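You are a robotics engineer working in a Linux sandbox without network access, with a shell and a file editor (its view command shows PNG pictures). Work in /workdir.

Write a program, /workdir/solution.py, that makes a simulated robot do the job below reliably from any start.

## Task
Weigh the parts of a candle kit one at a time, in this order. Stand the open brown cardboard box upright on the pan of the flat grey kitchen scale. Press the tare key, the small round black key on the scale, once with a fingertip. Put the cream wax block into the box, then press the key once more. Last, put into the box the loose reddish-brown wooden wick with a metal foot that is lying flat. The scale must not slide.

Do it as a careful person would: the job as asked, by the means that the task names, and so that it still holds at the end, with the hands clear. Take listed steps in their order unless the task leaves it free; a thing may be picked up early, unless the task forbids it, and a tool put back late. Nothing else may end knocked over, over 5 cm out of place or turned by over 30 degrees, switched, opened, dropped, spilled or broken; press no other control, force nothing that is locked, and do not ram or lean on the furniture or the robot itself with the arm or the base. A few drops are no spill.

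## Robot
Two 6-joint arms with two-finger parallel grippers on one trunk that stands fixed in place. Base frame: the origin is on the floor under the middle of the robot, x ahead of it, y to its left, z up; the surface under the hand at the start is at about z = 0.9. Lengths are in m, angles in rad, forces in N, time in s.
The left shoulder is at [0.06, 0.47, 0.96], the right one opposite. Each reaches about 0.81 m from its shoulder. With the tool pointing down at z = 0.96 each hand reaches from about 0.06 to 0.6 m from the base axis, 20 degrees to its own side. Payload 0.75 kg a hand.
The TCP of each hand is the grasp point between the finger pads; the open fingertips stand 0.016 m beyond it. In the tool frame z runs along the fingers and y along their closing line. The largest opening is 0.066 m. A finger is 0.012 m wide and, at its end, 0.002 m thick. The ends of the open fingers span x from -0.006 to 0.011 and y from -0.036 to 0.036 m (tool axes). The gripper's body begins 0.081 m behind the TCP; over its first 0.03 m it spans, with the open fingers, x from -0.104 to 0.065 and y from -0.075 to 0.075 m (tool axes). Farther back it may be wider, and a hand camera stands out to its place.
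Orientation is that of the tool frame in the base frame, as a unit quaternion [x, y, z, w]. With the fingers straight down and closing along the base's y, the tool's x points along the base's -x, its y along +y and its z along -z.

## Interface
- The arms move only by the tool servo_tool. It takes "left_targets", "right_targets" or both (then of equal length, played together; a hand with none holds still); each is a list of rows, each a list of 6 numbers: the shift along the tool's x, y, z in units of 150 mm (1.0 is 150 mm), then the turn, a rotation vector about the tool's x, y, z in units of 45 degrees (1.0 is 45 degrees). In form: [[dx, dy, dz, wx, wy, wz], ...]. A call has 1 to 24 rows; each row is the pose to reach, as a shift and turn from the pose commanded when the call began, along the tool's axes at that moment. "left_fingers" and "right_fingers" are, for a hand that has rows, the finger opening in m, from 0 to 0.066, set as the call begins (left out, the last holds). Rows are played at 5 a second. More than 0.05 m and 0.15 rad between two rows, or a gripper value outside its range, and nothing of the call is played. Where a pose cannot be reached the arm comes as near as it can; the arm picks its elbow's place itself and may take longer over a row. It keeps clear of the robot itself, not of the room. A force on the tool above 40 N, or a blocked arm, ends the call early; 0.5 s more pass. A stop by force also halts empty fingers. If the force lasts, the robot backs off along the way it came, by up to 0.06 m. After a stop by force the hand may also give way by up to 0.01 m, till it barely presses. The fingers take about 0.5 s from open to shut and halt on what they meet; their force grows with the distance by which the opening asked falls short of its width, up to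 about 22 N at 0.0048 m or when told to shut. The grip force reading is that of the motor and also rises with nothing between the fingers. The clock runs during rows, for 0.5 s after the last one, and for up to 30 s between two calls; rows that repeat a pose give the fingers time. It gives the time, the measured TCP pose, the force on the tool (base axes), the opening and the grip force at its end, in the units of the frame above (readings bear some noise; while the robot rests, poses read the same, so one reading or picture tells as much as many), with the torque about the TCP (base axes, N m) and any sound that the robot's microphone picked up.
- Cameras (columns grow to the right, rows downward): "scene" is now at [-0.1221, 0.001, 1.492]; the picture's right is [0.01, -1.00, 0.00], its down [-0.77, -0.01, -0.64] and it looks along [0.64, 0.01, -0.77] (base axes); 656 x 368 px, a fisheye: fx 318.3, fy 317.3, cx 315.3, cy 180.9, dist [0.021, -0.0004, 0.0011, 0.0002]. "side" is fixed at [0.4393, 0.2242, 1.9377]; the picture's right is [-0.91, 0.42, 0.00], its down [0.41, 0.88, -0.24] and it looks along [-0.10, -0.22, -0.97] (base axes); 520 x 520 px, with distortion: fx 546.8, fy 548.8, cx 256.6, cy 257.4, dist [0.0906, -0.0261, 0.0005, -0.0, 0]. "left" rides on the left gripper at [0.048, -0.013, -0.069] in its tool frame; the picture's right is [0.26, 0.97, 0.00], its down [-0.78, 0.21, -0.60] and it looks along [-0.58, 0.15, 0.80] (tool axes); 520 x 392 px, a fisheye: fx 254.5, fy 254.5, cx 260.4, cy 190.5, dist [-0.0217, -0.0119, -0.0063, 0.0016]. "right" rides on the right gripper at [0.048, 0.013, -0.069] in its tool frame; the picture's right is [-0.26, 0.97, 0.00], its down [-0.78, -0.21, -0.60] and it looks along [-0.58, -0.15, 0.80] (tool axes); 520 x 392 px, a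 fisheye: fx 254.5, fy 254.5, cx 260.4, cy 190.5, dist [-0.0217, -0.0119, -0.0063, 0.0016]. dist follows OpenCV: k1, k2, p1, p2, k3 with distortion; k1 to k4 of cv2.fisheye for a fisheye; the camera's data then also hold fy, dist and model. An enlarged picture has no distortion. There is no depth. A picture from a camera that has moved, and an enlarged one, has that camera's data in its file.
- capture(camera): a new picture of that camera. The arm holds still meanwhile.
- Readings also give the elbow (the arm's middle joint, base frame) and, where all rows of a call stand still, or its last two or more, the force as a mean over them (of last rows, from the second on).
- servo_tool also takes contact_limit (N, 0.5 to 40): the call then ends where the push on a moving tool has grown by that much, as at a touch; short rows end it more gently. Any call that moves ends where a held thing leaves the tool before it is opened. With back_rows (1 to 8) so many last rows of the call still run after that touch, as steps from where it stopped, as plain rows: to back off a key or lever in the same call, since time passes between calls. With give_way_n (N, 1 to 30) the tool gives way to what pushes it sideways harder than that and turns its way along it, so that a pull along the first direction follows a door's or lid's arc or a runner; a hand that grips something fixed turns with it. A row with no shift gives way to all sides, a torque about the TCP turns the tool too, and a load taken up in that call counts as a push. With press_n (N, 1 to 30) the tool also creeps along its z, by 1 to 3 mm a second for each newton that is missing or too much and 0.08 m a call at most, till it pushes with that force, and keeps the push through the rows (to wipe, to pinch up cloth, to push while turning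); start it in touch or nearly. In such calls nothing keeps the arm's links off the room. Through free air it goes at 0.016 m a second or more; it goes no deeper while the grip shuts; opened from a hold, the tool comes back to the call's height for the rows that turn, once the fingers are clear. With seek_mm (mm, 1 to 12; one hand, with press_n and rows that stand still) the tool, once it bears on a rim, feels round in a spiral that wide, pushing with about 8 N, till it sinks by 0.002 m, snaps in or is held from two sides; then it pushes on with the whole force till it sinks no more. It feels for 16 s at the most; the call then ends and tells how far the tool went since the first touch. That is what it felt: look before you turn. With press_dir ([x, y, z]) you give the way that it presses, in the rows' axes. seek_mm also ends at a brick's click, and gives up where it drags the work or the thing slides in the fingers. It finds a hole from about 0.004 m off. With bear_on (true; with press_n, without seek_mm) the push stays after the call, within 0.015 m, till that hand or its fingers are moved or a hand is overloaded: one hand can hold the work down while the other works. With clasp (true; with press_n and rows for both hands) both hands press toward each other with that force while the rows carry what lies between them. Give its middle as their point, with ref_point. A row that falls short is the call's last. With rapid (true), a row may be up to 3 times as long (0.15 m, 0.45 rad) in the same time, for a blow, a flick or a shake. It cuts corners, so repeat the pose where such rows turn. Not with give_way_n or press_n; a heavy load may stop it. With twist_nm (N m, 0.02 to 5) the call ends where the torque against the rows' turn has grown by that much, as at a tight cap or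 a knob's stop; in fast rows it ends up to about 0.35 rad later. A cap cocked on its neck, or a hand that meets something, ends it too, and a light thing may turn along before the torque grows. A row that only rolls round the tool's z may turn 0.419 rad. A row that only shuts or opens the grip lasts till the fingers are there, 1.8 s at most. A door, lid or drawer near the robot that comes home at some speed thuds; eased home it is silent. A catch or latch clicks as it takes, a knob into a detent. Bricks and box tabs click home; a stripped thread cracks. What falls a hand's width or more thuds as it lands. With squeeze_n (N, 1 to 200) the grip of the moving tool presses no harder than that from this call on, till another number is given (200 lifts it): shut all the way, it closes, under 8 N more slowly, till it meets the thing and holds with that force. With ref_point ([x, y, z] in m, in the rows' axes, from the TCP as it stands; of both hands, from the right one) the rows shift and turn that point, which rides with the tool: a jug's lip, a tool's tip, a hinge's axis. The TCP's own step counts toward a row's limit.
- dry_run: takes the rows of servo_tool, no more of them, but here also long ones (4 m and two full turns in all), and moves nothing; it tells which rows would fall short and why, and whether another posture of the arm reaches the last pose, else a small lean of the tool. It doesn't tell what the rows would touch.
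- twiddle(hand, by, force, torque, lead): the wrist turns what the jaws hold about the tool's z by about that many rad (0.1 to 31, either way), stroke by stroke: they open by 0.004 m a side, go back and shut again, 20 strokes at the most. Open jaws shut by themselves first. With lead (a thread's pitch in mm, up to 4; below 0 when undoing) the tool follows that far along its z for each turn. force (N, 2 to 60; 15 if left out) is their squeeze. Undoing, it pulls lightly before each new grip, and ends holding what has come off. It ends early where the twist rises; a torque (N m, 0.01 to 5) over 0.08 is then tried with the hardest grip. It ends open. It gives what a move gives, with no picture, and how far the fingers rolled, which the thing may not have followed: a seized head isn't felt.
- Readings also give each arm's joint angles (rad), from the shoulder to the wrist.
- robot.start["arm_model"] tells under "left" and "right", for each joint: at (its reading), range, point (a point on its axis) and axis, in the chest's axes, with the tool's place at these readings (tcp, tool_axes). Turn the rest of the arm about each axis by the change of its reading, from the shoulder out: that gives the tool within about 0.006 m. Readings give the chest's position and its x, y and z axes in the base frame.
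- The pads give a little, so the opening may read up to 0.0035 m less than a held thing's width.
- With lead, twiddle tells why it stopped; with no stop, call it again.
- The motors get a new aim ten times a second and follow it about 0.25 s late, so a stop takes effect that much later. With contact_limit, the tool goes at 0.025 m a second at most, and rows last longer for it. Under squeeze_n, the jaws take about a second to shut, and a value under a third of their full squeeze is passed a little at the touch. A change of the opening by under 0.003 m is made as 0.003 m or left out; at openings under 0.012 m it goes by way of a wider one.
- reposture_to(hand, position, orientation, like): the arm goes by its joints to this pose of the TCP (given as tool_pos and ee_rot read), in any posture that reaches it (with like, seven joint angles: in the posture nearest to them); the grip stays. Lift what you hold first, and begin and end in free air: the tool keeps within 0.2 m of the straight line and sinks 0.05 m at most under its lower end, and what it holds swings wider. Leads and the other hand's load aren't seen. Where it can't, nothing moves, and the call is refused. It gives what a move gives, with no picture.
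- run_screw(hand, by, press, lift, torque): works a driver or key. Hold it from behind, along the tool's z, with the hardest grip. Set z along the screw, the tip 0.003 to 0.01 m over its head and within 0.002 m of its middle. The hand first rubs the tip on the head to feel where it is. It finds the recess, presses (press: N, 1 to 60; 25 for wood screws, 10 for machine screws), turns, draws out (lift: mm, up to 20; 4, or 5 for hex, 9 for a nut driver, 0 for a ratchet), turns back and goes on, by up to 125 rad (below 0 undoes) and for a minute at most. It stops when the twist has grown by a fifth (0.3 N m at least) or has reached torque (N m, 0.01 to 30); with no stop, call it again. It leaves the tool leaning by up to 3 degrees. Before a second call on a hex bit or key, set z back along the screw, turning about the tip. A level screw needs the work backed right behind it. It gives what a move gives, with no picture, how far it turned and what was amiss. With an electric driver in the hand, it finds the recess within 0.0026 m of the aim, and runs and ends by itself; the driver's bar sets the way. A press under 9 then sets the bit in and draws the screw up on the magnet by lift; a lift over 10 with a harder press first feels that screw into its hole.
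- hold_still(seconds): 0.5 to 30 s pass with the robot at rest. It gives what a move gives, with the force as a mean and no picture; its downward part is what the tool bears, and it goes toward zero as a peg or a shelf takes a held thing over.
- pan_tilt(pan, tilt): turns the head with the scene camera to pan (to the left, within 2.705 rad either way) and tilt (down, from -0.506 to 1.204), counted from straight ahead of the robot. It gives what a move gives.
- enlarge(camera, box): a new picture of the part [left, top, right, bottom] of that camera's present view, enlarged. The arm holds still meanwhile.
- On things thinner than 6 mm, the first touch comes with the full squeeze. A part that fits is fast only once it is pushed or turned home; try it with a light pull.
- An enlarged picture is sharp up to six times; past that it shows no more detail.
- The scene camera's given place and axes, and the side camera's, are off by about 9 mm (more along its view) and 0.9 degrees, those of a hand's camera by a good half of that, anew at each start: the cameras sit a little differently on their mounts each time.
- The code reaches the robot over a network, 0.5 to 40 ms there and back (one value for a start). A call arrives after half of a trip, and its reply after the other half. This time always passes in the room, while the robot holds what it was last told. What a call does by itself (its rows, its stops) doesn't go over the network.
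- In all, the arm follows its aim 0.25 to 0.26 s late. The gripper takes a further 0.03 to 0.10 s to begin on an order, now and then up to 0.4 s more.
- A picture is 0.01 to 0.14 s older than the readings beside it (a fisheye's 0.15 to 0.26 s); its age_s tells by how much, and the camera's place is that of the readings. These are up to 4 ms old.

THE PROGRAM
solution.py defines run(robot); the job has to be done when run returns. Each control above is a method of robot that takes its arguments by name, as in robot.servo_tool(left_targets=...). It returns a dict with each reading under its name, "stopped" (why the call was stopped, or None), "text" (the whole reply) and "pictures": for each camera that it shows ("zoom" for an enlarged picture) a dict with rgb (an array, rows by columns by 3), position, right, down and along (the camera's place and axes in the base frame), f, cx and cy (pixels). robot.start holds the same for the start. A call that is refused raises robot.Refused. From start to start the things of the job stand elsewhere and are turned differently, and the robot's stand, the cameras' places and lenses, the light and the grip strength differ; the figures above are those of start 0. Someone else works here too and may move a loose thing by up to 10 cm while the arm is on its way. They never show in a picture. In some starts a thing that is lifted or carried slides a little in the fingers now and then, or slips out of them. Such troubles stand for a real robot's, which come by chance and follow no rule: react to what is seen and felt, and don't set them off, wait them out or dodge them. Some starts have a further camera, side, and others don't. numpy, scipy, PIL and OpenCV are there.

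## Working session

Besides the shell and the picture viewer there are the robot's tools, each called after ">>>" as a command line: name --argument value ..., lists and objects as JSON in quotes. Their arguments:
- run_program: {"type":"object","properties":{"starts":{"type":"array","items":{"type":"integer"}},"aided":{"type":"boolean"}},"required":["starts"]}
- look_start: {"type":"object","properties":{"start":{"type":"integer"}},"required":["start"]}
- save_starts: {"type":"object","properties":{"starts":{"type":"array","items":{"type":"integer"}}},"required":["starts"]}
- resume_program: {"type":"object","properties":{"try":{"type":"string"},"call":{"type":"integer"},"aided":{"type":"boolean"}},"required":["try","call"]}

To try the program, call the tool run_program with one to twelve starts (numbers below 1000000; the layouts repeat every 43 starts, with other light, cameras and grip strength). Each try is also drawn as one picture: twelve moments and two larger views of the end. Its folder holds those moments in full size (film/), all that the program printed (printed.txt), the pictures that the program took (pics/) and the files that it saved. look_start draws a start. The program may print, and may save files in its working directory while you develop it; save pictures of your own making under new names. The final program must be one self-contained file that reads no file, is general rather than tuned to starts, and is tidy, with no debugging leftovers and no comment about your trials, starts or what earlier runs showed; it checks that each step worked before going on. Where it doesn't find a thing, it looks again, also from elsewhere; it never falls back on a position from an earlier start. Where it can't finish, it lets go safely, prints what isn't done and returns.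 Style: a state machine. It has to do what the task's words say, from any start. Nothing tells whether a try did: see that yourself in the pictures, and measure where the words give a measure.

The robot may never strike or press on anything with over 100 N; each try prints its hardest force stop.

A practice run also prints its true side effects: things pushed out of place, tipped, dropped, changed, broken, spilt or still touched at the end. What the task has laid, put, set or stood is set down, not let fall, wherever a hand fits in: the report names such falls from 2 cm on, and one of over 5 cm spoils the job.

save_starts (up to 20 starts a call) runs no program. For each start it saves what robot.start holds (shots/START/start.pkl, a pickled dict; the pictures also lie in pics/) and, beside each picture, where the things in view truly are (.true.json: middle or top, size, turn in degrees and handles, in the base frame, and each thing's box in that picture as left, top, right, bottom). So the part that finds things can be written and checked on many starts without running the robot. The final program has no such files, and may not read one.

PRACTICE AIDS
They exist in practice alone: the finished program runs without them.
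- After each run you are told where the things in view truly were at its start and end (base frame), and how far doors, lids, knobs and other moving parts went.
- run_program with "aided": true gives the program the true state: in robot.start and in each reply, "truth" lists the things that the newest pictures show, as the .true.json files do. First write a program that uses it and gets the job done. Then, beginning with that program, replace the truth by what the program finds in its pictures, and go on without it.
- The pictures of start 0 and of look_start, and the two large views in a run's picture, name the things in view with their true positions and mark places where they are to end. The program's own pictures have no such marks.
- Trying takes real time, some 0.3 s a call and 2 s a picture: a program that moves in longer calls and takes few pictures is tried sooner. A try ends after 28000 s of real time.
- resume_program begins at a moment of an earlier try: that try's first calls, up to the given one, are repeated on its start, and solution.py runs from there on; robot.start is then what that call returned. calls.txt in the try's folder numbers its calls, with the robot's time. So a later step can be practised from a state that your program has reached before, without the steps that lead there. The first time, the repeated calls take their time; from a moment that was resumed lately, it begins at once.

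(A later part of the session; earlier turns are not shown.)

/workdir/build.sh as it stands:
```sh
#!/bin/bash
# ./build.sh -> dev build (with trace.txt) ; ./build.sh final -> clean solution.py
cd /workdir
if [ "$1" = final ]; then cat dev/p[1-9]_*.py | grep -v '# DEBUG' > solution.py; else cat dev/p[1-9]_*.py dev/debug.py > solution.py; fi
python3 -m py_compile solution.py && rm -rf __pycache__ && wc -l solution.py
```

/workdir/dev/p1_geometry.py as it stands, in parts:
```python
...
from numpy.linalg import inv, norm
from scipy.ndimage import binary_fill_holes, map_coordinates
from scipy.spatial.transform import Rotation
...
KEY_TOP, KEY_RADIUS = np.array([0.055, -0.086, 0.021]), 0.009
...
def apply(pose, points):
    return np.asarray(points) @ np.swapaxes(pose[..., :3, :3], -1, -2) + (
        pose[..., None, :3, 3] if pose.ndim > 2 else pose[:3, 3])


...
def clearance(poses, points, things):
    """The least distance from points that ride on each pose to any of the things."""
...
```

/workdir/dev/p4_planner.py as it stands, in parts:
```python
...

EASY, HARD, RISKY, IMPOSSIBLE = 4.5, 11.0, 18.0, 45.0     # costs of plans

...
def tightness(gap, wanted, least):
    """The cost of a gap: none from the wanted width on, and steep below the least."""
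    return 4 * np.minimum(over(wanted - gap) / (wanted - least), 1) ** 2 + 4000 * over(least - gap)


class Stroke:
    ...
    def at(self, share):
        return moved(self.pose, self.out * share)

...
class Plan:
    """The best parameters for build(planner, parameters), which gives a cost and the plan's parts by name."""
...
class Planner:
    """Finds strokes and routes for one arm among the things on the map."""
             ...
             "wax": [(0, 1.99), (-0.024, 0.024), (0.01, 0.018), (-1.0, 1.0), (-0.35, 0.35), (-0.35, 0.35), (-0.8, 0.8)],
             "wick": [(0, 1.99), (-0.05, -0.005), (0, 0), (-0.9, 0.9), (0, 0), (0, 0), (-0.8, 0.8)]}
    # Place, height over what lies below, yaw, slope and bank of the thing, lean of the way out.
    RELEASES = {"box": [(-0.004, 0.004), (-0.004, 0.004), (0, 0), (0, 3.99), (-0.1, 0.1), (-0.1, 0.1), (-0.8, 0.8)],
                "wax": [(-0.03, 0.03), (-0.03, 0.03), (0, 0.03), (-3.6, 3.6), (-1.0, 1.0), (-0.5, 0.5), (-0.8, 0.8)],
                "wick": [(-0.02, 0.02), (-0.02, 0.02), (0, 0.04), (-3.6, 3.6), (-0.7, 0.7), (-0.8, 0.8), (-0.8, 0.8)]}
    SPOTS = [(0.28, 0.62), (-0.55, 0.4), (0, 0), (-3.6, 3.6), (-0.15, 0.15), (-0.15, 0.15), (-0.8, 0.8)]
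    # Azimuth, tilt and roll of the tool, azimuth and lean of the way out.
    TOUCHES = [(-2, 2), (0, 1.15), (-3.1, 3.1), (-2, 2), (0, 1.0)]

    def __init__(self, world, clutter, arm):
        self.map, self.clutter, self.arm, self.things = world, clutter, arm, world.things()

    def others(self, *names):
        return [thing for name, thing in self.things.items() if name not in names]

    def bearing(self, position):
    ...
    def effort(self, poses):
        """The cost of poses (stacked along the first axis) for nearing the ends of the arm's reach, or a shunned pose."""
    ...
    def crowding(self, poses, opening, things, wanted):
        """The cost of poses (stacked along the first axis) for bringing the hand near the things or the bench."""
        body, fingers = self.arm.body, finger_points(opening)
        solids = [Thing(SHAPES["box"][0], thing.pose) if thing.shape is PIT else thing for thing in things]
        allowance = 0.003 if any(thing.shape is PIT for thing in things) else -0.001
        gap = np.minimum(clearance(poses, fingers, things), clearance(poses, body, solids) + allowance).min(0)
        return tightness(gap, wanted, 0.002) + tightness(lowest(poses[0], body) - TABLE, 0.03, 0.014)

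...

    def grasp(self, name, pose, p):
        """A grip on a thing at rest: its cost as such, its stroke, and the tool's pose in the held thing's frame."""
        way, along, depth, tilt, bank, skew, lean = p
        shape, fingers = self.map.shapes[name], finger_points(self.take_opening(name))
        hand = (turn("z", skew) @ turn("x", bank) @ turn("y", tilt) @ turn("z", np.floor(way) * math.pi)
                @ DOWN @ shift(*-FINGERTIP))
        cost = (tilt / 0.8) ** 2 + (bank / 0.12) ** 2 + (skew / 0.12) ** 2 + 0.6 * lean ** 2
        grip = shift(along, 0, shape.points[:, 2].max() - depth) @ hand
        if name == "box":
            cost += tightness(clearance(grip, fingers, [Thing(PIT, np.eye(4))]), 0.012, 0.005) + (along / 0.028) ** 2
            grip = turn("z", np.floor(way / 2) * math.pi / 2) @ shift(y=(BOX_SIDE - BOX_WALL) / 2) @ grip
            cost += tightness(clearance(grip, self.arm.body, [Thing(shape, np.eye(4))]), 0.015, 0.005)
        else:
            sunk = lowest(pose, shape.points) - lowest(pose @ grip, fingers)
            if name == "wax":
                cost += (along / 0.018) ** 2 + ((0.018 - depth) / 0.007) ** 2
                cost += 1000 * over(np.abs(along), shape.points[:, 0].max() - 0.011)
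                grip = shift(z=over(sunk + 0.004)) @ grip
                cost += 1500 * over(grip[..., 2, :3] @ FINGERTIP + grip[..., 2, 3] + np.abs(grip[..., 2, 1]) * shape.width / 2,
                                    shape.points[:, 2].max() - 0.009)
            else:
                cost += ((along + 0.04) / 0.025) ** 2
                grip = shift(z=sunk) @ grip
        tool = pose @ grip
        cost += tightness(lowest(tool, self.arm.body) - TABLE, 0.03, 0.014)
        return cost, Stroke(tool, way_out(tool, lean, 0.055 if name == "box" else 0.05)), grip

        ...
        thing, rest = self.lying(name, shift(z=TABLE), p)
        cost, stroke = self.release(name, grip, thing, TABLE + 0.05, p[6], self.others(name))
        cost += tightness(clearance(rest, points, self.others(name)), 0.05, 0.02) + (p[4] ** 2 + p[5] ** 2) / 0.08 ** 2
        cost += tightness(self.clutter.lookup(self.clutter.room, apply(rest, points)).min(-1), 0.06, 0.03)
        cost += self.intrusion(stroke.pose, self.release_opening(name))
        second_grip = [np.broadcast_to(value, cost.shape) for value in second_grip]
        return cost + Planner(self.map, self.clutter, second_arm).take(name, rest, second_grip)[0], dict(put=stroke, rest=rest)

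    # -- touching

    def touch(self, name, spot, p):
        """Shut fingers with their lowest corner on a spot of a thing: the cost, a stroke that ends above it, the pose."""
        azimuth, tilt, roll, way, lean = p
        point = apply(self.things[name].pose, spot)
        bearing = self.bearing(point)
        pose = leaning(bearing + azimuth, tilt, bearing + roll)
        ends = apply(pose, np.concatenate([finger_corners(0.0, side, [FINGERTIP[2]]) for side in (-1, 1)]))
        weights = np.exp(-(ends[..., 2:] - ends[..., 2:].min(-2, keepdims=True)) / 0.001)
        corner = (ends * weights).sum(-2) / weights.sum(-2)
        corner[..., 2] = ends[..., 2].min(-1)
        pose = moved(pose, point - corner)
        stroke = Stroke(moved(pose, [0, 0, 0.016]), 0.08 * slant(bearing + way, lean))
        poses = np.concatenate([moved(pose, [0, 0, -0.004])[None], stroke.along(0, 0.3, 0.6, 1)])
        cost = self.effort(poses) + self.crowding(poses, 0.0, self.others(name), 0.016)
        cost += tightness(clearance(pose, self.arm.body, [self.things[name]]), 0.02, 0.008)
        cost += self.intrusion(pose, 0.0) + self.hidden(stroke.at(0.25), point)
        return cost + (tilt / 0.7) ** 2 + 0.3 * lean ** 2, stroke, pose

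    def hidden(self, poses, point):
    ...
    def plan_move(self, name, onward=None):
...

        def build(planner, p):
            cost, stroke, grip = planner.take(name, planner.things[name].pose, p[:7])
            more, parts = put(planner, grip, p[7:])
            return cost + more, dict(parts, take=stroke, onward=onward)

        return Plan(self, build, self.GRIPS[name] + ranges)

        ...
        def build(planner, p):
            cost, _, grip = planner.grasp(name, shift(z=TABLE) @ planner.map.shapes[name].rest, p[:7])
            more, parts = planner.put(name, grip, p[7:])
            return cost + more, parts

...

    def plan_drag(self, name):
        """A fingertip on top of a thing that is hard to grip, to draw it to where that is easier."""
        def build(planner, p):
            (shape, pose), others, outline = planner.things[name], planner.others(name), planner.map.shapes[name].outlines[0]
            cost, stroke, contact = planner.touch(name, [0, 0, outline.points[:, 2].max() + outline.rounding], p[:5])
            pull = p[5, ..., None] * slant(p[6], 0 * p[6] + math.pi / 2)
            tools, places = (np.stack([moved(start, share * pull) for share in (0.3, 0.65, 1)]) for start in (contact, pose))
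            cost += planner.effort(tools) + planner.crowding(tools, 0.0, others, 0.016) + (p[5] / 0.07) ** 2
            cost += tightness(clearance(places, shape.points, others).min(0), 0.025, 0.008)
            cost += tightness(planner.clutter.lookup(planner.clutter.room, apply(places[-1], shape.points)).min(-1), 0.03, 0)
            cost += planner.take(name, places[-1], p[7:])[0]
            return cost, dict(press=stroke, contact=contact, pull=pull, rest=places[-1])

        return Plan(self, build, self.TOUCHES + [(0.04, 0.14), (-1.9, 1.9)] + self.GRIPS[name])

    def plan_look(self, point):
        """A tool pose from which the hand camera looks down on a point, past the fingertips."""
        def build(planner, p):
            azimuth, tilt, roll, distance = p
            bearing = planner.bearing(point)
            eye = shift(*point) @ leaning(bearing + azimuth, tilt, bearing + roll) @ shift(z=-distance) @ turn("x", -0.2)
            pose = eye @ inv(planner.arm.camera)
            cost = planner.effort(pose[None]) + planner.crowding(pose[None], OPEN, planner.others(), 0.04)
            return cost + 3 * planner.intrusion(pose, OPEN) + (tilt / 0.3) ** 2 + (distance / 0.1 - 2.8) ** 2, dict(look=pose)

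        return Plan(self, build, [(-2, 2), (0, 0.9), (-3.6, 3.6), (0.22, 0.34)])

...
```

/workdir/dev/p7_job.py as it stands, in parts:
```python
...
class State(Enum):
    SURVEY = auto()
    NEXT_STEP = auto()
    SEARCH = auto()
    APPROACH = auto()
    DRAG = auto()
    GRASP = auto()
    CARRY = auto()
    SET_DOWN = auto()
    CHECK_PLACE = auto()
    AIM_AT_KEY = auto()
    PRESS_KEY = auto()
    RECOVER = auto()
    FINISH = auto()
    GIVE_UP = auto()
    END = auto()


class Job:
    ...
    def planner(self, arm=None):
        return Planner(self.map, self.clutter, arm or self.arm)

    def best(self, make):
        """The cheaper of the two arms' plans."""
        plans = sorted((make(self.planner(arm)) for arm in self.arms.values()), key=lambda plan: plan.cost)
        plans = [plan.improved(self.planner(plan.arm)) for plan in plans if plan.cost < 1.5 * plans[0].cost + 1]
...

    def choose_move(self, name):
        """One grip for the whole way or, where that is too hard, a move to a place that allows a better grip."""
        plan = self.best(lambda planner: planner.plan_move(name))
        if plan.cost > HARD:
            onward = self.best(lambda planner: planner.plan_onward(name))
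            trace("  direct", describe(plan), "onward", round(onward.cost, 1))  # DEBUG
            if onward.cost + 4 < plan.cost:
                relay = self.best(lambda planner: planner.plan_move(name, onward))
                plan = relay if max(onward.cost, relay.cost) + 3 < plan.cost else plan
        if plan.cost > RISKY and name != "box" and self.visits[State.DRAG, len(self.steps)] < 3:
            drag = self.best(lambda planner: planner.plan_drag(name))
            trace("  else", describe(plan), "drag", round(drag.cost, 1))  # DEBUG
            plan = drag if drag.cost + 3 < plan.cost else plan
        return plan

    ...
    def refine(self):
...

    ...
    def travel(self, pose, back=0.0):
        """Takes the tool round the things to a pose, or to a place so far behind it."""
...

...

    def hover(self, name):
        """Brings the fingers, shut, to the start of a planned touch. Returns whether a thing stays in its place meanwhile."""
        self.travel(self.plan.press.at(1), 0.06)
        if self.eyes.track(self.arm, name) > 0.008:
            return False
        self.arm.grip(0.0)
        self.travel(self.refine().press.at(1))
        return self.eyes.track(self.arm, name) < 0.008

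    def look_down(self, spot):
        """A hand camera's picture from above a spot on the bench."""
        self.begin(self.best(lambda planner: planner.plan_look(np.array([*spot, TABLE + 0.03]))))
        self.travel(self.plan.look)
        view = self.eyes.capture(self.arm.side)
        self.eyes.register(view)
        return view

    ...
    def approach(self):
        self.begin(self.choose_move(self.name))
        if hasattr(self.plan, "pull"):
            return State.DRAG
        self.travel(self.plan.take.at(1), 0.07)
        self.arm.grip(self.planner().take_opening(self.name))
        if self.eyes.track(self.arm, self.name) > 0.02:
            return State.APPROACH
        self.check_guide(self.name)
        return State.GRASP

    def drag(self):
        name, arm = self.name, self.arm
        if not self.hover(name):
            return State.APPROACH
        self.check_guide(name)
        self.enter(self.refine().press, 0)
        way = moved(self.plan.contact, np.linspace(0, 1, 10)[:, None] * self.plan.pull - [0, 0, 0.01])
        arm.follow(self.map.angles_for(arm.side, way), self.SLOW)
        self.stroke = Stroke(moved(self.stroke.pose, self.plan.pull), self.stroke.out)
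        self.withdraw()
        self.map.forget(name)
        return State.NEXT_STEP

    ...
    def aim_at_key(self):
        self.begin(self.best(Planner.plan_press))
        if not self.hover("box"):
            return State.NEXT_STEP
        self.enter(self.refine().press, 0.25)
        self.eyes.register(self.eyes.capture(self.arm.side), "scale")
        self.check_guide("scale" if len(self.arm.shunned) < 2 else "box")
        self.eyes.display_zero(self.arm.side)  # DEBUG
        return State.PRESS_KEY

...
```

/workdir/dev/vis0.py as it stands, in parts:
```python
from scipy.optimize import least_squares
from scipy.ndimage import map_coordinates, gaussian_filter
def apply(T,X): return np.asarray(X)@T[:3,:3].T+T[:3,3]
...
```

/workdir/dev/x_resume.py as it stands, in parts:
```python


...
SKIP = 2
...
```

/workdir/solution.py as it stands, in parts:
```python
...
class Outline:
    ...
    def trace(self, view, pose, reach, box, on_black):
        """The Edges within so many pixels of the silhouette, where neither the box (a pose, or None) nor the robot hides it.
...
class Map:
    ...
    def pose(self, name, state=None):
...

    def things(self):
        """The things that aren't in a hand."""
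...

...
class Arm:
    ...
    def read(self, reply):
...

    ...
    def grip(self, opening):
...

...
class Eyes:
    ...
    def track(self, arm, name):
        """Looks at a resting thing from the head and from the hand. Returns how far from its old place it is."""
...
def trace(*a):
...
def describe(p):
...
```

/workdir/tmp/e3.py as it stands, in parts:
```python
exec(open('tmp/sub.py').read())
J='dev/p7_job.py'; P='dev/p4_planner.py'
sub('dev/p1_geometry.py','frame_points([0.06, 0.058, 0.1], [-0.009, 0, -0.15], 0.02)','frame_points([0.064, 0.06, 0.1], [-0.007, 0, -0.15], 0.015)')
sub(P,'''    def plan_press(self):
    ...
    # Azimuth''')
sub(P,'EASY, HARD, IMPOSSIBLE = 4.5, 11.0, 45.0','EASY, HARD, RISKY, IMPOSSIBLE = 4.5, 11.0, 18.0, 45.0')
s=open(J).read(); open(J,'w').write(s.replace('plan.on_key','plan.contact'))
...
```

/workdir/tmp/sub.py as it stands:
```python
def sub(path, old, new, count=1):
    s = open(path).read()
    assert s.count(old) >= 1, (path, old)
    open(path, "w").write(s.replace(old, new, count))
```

```bash
cd /workdir; cp -r dev tmp/dev_with_drag; cat > /tmp/e.py <<'EOF'
exec(open('/workdir/tmp/sub.py').read())
import re
P='dev/p4_planner.py'; J='dev/p7_job.py'
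sub(P,'EASY, HARD, RISKY, IMPOSSIBLE = 4.5, 11.0, 18.0, 45.0','EASY, HARD, IMPOSSIBLE = 4.5, 11.0, 45.0')
s=open(P).read()
a=s.index('    def plan_drag(self'); b=s.index('    def plan_look(self')
s=s[:a]+s[b:]
open(P,'w').write(s)
sub(P,'''        def build(planner, p):
            cost, stroke, contact = planner.touch("scale", KEY_TOP, p)
            return cost, dict(press=stroke, contact=contact)

        return Plan(self, build, self.TOUCHES)
''','''        return Plan(self, Planner.press, self.PRESSES)
''')
sub(P,'TOUCHES = [','PRESSES = [')
sub(P,'''    # -- touching

    def touch(self, name, spot, p):
        """Shut fingers with their lowest corner on a spot of a thing: the cost, a stroke that ends above it, the pose."""
        azimuth, tilt, roll, way, lean = p
        point = apply(self.things[name].pose, spot)
''','''    # -- pressing

    def press(self, p):
        """Shut fingers with their lowest corner on the key, and a stroke that ends just above it."""
        azimuth, tilt, roll, way, lean = p
        point = apply(self.things["scale"].pose, KEY_TOP)
''')
sub(P,'''        cost = self.effort(poses) + self.crowding(poses, 0.0, self.others(name), 0.016)
        cost += tightness(clearance(pose, self.arm.body, [self.things[name]]), 0.02, 0.008)
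''','''        cost = self.effort(poses) + self.crowding(poses, 0.0, self.others("scale"), 0.016)
        cost += tightness(clearance(pose, self.arm.body, [self.things["scale"]]), 0.02, 0.008)
''')
sub(P,'''        return cost + (tilt / 0.7) ** 2 + 0.3 * lean ** 2, stroke, pose
''','''        return cost + (tilt / 0.7) ** 2 + 0.3 * lean ** 2, dict(press=stroke, contact=pose)
''')
sub(J,'    DRAG = auto()\n','')
sub(J,'''        if plan.cost > RISKY and name != "box" and self.visits[State.DRAG, len(self.steps)] < 3:
            drag = self.best(lambda planner: planner.plan_drag(name))
            trace("  else", describe(plan), "drag", round(drag.cost, 1))  # DEBUG
            plan = drag if drag.cost + 3 < plan.cost else plan
''','')
s=open(J).read()
a=s.index('    def hover(self'); b=s.index('    def look_down(self')
s=s[:a]+s[b:]
a=s.index('    def drag(self'); b=s.index('    def grasp(self')
s=s[:a]+s[b:]
open(J,'w').write(s)
sub(J,'''        if hasattr(self.plan, "pull"):
            return State.DRAG
''','')
sub(J,'''        if not self.hover("box"):
            return State.NEXT_STEP
''','''        self.travel(self.plan.press.at(1), 0.06)
        if self.eyes.track(self.arm, "box") > 0.008:
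            return State.NEXT_STEP
        self.arm.grip(0.0)
        self.travel(self.refine().press.at(1))
        if self.eyes.track(self.arm, "box") > 0.008:
            return State.NEXT_STEP
''')
sub('dev/p1_geometry.py','from scipy.ndimage import binary_fill_holes, map_coordinates','from scipy.ndimage import map_coordinates')
EOF
python3 /tmp/e.py; grep -n "visits" dev/p7_job.py; ./build.sh; cat dev/x_resume.py >> solution.py
```

```text
33:        self.steps, self.doubts, self.visits = list(self.STEPS), [], Counter()
43:            self.visits[state, len(self.steps)] += state is not State.NEXT_STEP
44:            if self.visits[state, len(self.steps)] > self.MOST_VISITS:
1762 solution.py
```

>>> resume_program --try "runs/020_start99" --call 87 --aided true

```text
start 99: the program ran to its end; ended at 253 s after 28 calls; force stops 0; side effects: none; picture: runs/024_start99/film.png
truly, at the start (base frame, m): open gift box middle [0.471, 0.246, 0.945], turned -92.0 degrees; kitchen scale pan top [0.461, -0.028, 0.918], turned -6.0 degrees; kitchen scale tare button middle [0.506, -0.137, 0.919], slid to -0.0 (shut 0.0, open 0.002); wax block middle [0.611, -0.173, 0.914], turned 143.0 degrees; spare wooden wick middle [0.444, -0.2, 0.904], turned -90.0 degrees; kitchen scale middle [0.459, -0.046, 0.909], turned -6.0 degrees; wick drawer middle [0.453, 0.12, 0.775], slid to 0.0 (shut 0.0, open 0.36)
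truly, at the end (base frame, m): open gift box middle [0.46, -0.028, 0.963], turned 174.0 degrees; kitchen scale pan top [0.461, -0.028, 0.918], turned -5.0 degrees; kitchen scale tare button middle [0.506, -0.137, 0.919], slid to -0.0 (shut 0.0, open 0.002); wax block middle [0.648, -0.09, 0.914], turned 135.0 degrees; spare wooden wick middle [0.444, -0.2, 0.904], turned -90.0 degrees; kitchen scale middle [0.459, -0.046, 0.909], turned -5.0 degrees; thank-you card middle [0.555, -0.475, 0.9], turned -96.0 degrees; ink pad middle [0.549, -0.345, 0.907], turned -90.0 degrees
truly, parts that move: kitchen scale tare button slides from 0 (shut) to 2 (open) mm: -0 at the start, -0 to -0 on the way, -0 at the end; wick drawer slides from 0 (shut) to 360 (open) mm: 0 at the start, 0 to 0 on the way, 0 at the end; ink pad lid turns from 0 (shut) to 180 (open) degrees: 180 at the start, 180 to 180 on the way, 180 at the end; small spray bottle trigger turns from 0 (shut) to 20 (open) degrees: -0 at the start, -0 to -0 on the way, -0 at the end; fragrance pump slides from 0 (shut) to 13 (open) mm: -0 at the start, -0 to -0 on the way, -0 at the end; wax tap turns from 0 (shut) to 90 (open) degrees: 0 at the start, 0 to 0 on the way, 0 at the end; melter heat dial turns from 0 (shut) to 180 (open) degrees: 0 at the start, 0 to 0 on the way, 0 at the end; mould drawer slides from 0 (shut) to 360 (open) mm: 0 at the start, 0 to 0 on the way, 0 at the end
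Setback in GRASP: the planned way to put the wax into the box is no longer safe
Setback in APPROACH: there is no safe way to put the wax into the box
Setback in APPROACH: there is no safe way to put the wax into the box
Setback in APPROACH: there is no safe way to put the wax into the box
Setback in APPROACH: there is no safe way to put the wax into the box
Setback in APPROACH: there is no safe way to put the wax into the box
Setback in APPROACH: there is no safe way to put the wax into the box
Setback in APPROACH: there is no safe way to put the wax into the box
Not done: put the wax into the box
Not done: tare the wax
Not done: put the wick into the box
```

```bash
cd /workdir; cat runs/024_start99/trace.txt | cut -c1-200 | sed -n 28,110p
```

```text
  plan right cost 0.1 look tilt 25 0.104 0.013 3.148 0.277
    #20 right: box 1.00 | scale 1.00 | wick 1.00 | shift 4
  in_box wax right 0
    #20 right: wax 0.80 e[-4,-3,0] | wax 0.76 e[-11,-10,11] | wax 0.00[[(14,31,31)],4,0.13] |
find wax right 0.8 True 3
== NEXT_STEP wax
  box on pan [9.3 7.1] 0.11332411743039325
== APPROACH wax
  direct right cost 29.6 take tilt 47 put tilt 36 fall 13 1.614 -0.016 0.018 0.78 -0.301 0.35 0.08 -0.002 0.007 0.004 -3.417 -0.044 0.338 -0.1 onward 3.3
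  plan right cost 29.6 take tilt 47 put tilt 36 fall 13 1.614 -0.016 0.018 0.78 -0.301 0.35 0.08 -0.002 0.007 0.004 -3.417 -0.044 0.338 -0.1
    #23 scene: wax 0.46 e[-2,-1,0] |
    #24 right: fingers 0.93 |
    #24 right: wax 1.00 | shift 4
== GRASP wax
  refined right cost 45.9 take tilt 53 put tilt 39 fall 16 1.512 -0.024 0.017 0.875 -0.35 0.35 -0.11 -0.005 0.006 0.004 -3.459 -0.066 0.395 -0.047
SETBACK the planned way to put the wax into the box is no longer safe 
== RECOVER wax
== NEXT_STEP wax
  box on pan [9.3 7.1] 0.16675714639744627
== APPROACH wax
  direct right cost 47.3 take tilt 54 put tilt 37 fall 15 1.903 -0.024 0.018 0.884 -0.35 0.35 -0.018 -0.005 0.006 0. 2.81 -0.1 0.405 -0.072 onward 2.1
  plan right cost 47.3 take tilt 54 put tilt 37 fall 15 1.903 -0.024 0.018 0.884 -0.35 0.35 -0.018 -0.005 0.006 0. 2.81 -0.1 0.405 -0.072
SETBACK there is no safe way to put the wax into the box 
== RECOVER wax
== NEXT_STEP wax
  box on pan [9.3 7.1] 0.16675714639744627
== APPROACH wax
  direct right cost 49.6 take tilt 54 put tilt 38 fall 15 1.959 -0.024 0.018 0.884 -0.35 0.35 0.016 -0.006 0.003 0. 2.739 -0.098 0.404 -0.029 onward 2.1
  plan right cost 49.6 take tilt 54 put tilt 38 fall 15 1.959 -0.024 0.018 0.884 -0.35 0.35 0.016 -0.006 0.003 0. 2.739 -0.098 0.404 -0.029
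SETBACK there is no safe way to put the wax into the box 
== RECOVER wax
== NEXT_STEP wax
  box on pan [9.3 7.1] 0.16675714639744627
== APPROACH wax
  direct right cost 51.9 take tilt 54 put tilt 37 fall 15 1.419 -0.024 0.018 0.884 -0.35 0.35 0.279 -0.006 0.003 0.002 2.739 -0.102 0.405 -0.026 onward 2.1
  plan right cost 51.9 take tilt 54 put tilt 37 fall 15 1.419 -0.024 0.018 0.884 -0.35 0.35 0.279 -0.006 0.003 0.002 2.739 -0.102 0.405 -0.026
SETBACK there is no safe way to put the wax into the box 
== RECOVER wax
== NEXT_STEP wax
  box on pan [9.3 7.1] 0.16675714639744627
== APPROACH wax
  direct right cost 54.2 take tilt 54 put tilt 38 fall 15 1.971 -0.024 0.017 0.884 -0.35 0.35 -0.171 -0.005 0.006 0.003 2.809 -0.098 0.404 -0.07 onward 2.2
  plan right cost 54.2 take tilt 54 put tilt 38 fall 15 1.971 -0.024 0.017 0.884 -0.35 0.35 -0.171 -0.005 0.006 0.003 2.809 -0.098 0.404 -0.07
SETBACK there is no safe way to put the wax into the box 
== RECOVER wax
== NEXT_STEP wax
  box on pan [9.3 7.1] 0.16675714639744627
== APPROACH wax
  direct right cost 56.4 take tilt 54 put tilt 37 fall 15 1.083 -0.024 0.018 0.884 -0.35 0.35 -0.01 -0.006 0.003 0. 2.739 -0.104 0.406 -0.024 onward 2.2
  plan right cost 56.4 take tilt 54 put tilt 37 fall 15 1.083 -0.024 0.018 0.884 -0.35 0.35 -0.01 -0.006 0.003 0. 2.739 -0.104 0.406 -0.024
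SETBACK there is no safe way to put the wax into the box 
== RECOVER wax
== NEXT_STEP wax
  box on pan [9.3 7.1] 0.16675714639744627
== APPROACH wax
  direct right cost 58.7 take tilt 54 put tilt 38 fall 15 1.935 -0.024 0.018 0.884 -0.35 0.35 0.01 -0.006 0.003 0.002 2.74 -0.097 0.404 -0.03 onward 2.2
  plan right cost 58.7 take tilt 54 put tilt 38 fall 15 1.935 -0.024 0.018 0.884 -0.35 0.35 0.01 -0.006 0.003 0.002 2.74 -0.097 0.404 -0.03
SETBACK there is no safe way to put the wax into the box 
== RECOVER wax
== NEXT_STEP wax
  box on pan [9.3 7.1] 0.16675714639744627
== APPROACH wax
  direct right cost 61.0 take tilt 54 put tilt 37 fall 15 1.98 -0.024 0.018 0.884 -0.35 0.35 -0.014 -0.006 0.003 0.003 2.74 -0.102 0.405 -0.024 onward 2.2
  plan right cost 61.0 take tilt 54 put tilt 37 fall 15 1.98 -0.024 0.018 0.884 -0.35 0.35 -0.014 -0.006 0.003 0.003 2.74 -0.102 0.405 -0.024
SETBACK there is no safe way to put the wax into the box 
== RECOVER wax
== NEXT_STEP wax
  box on pan [9.3 7.1] 0.16675714639744627
== GIVE_UP wax
END
```

```bash
cd /workdir; ./build.sh
```

```text
1762 solution.py
```

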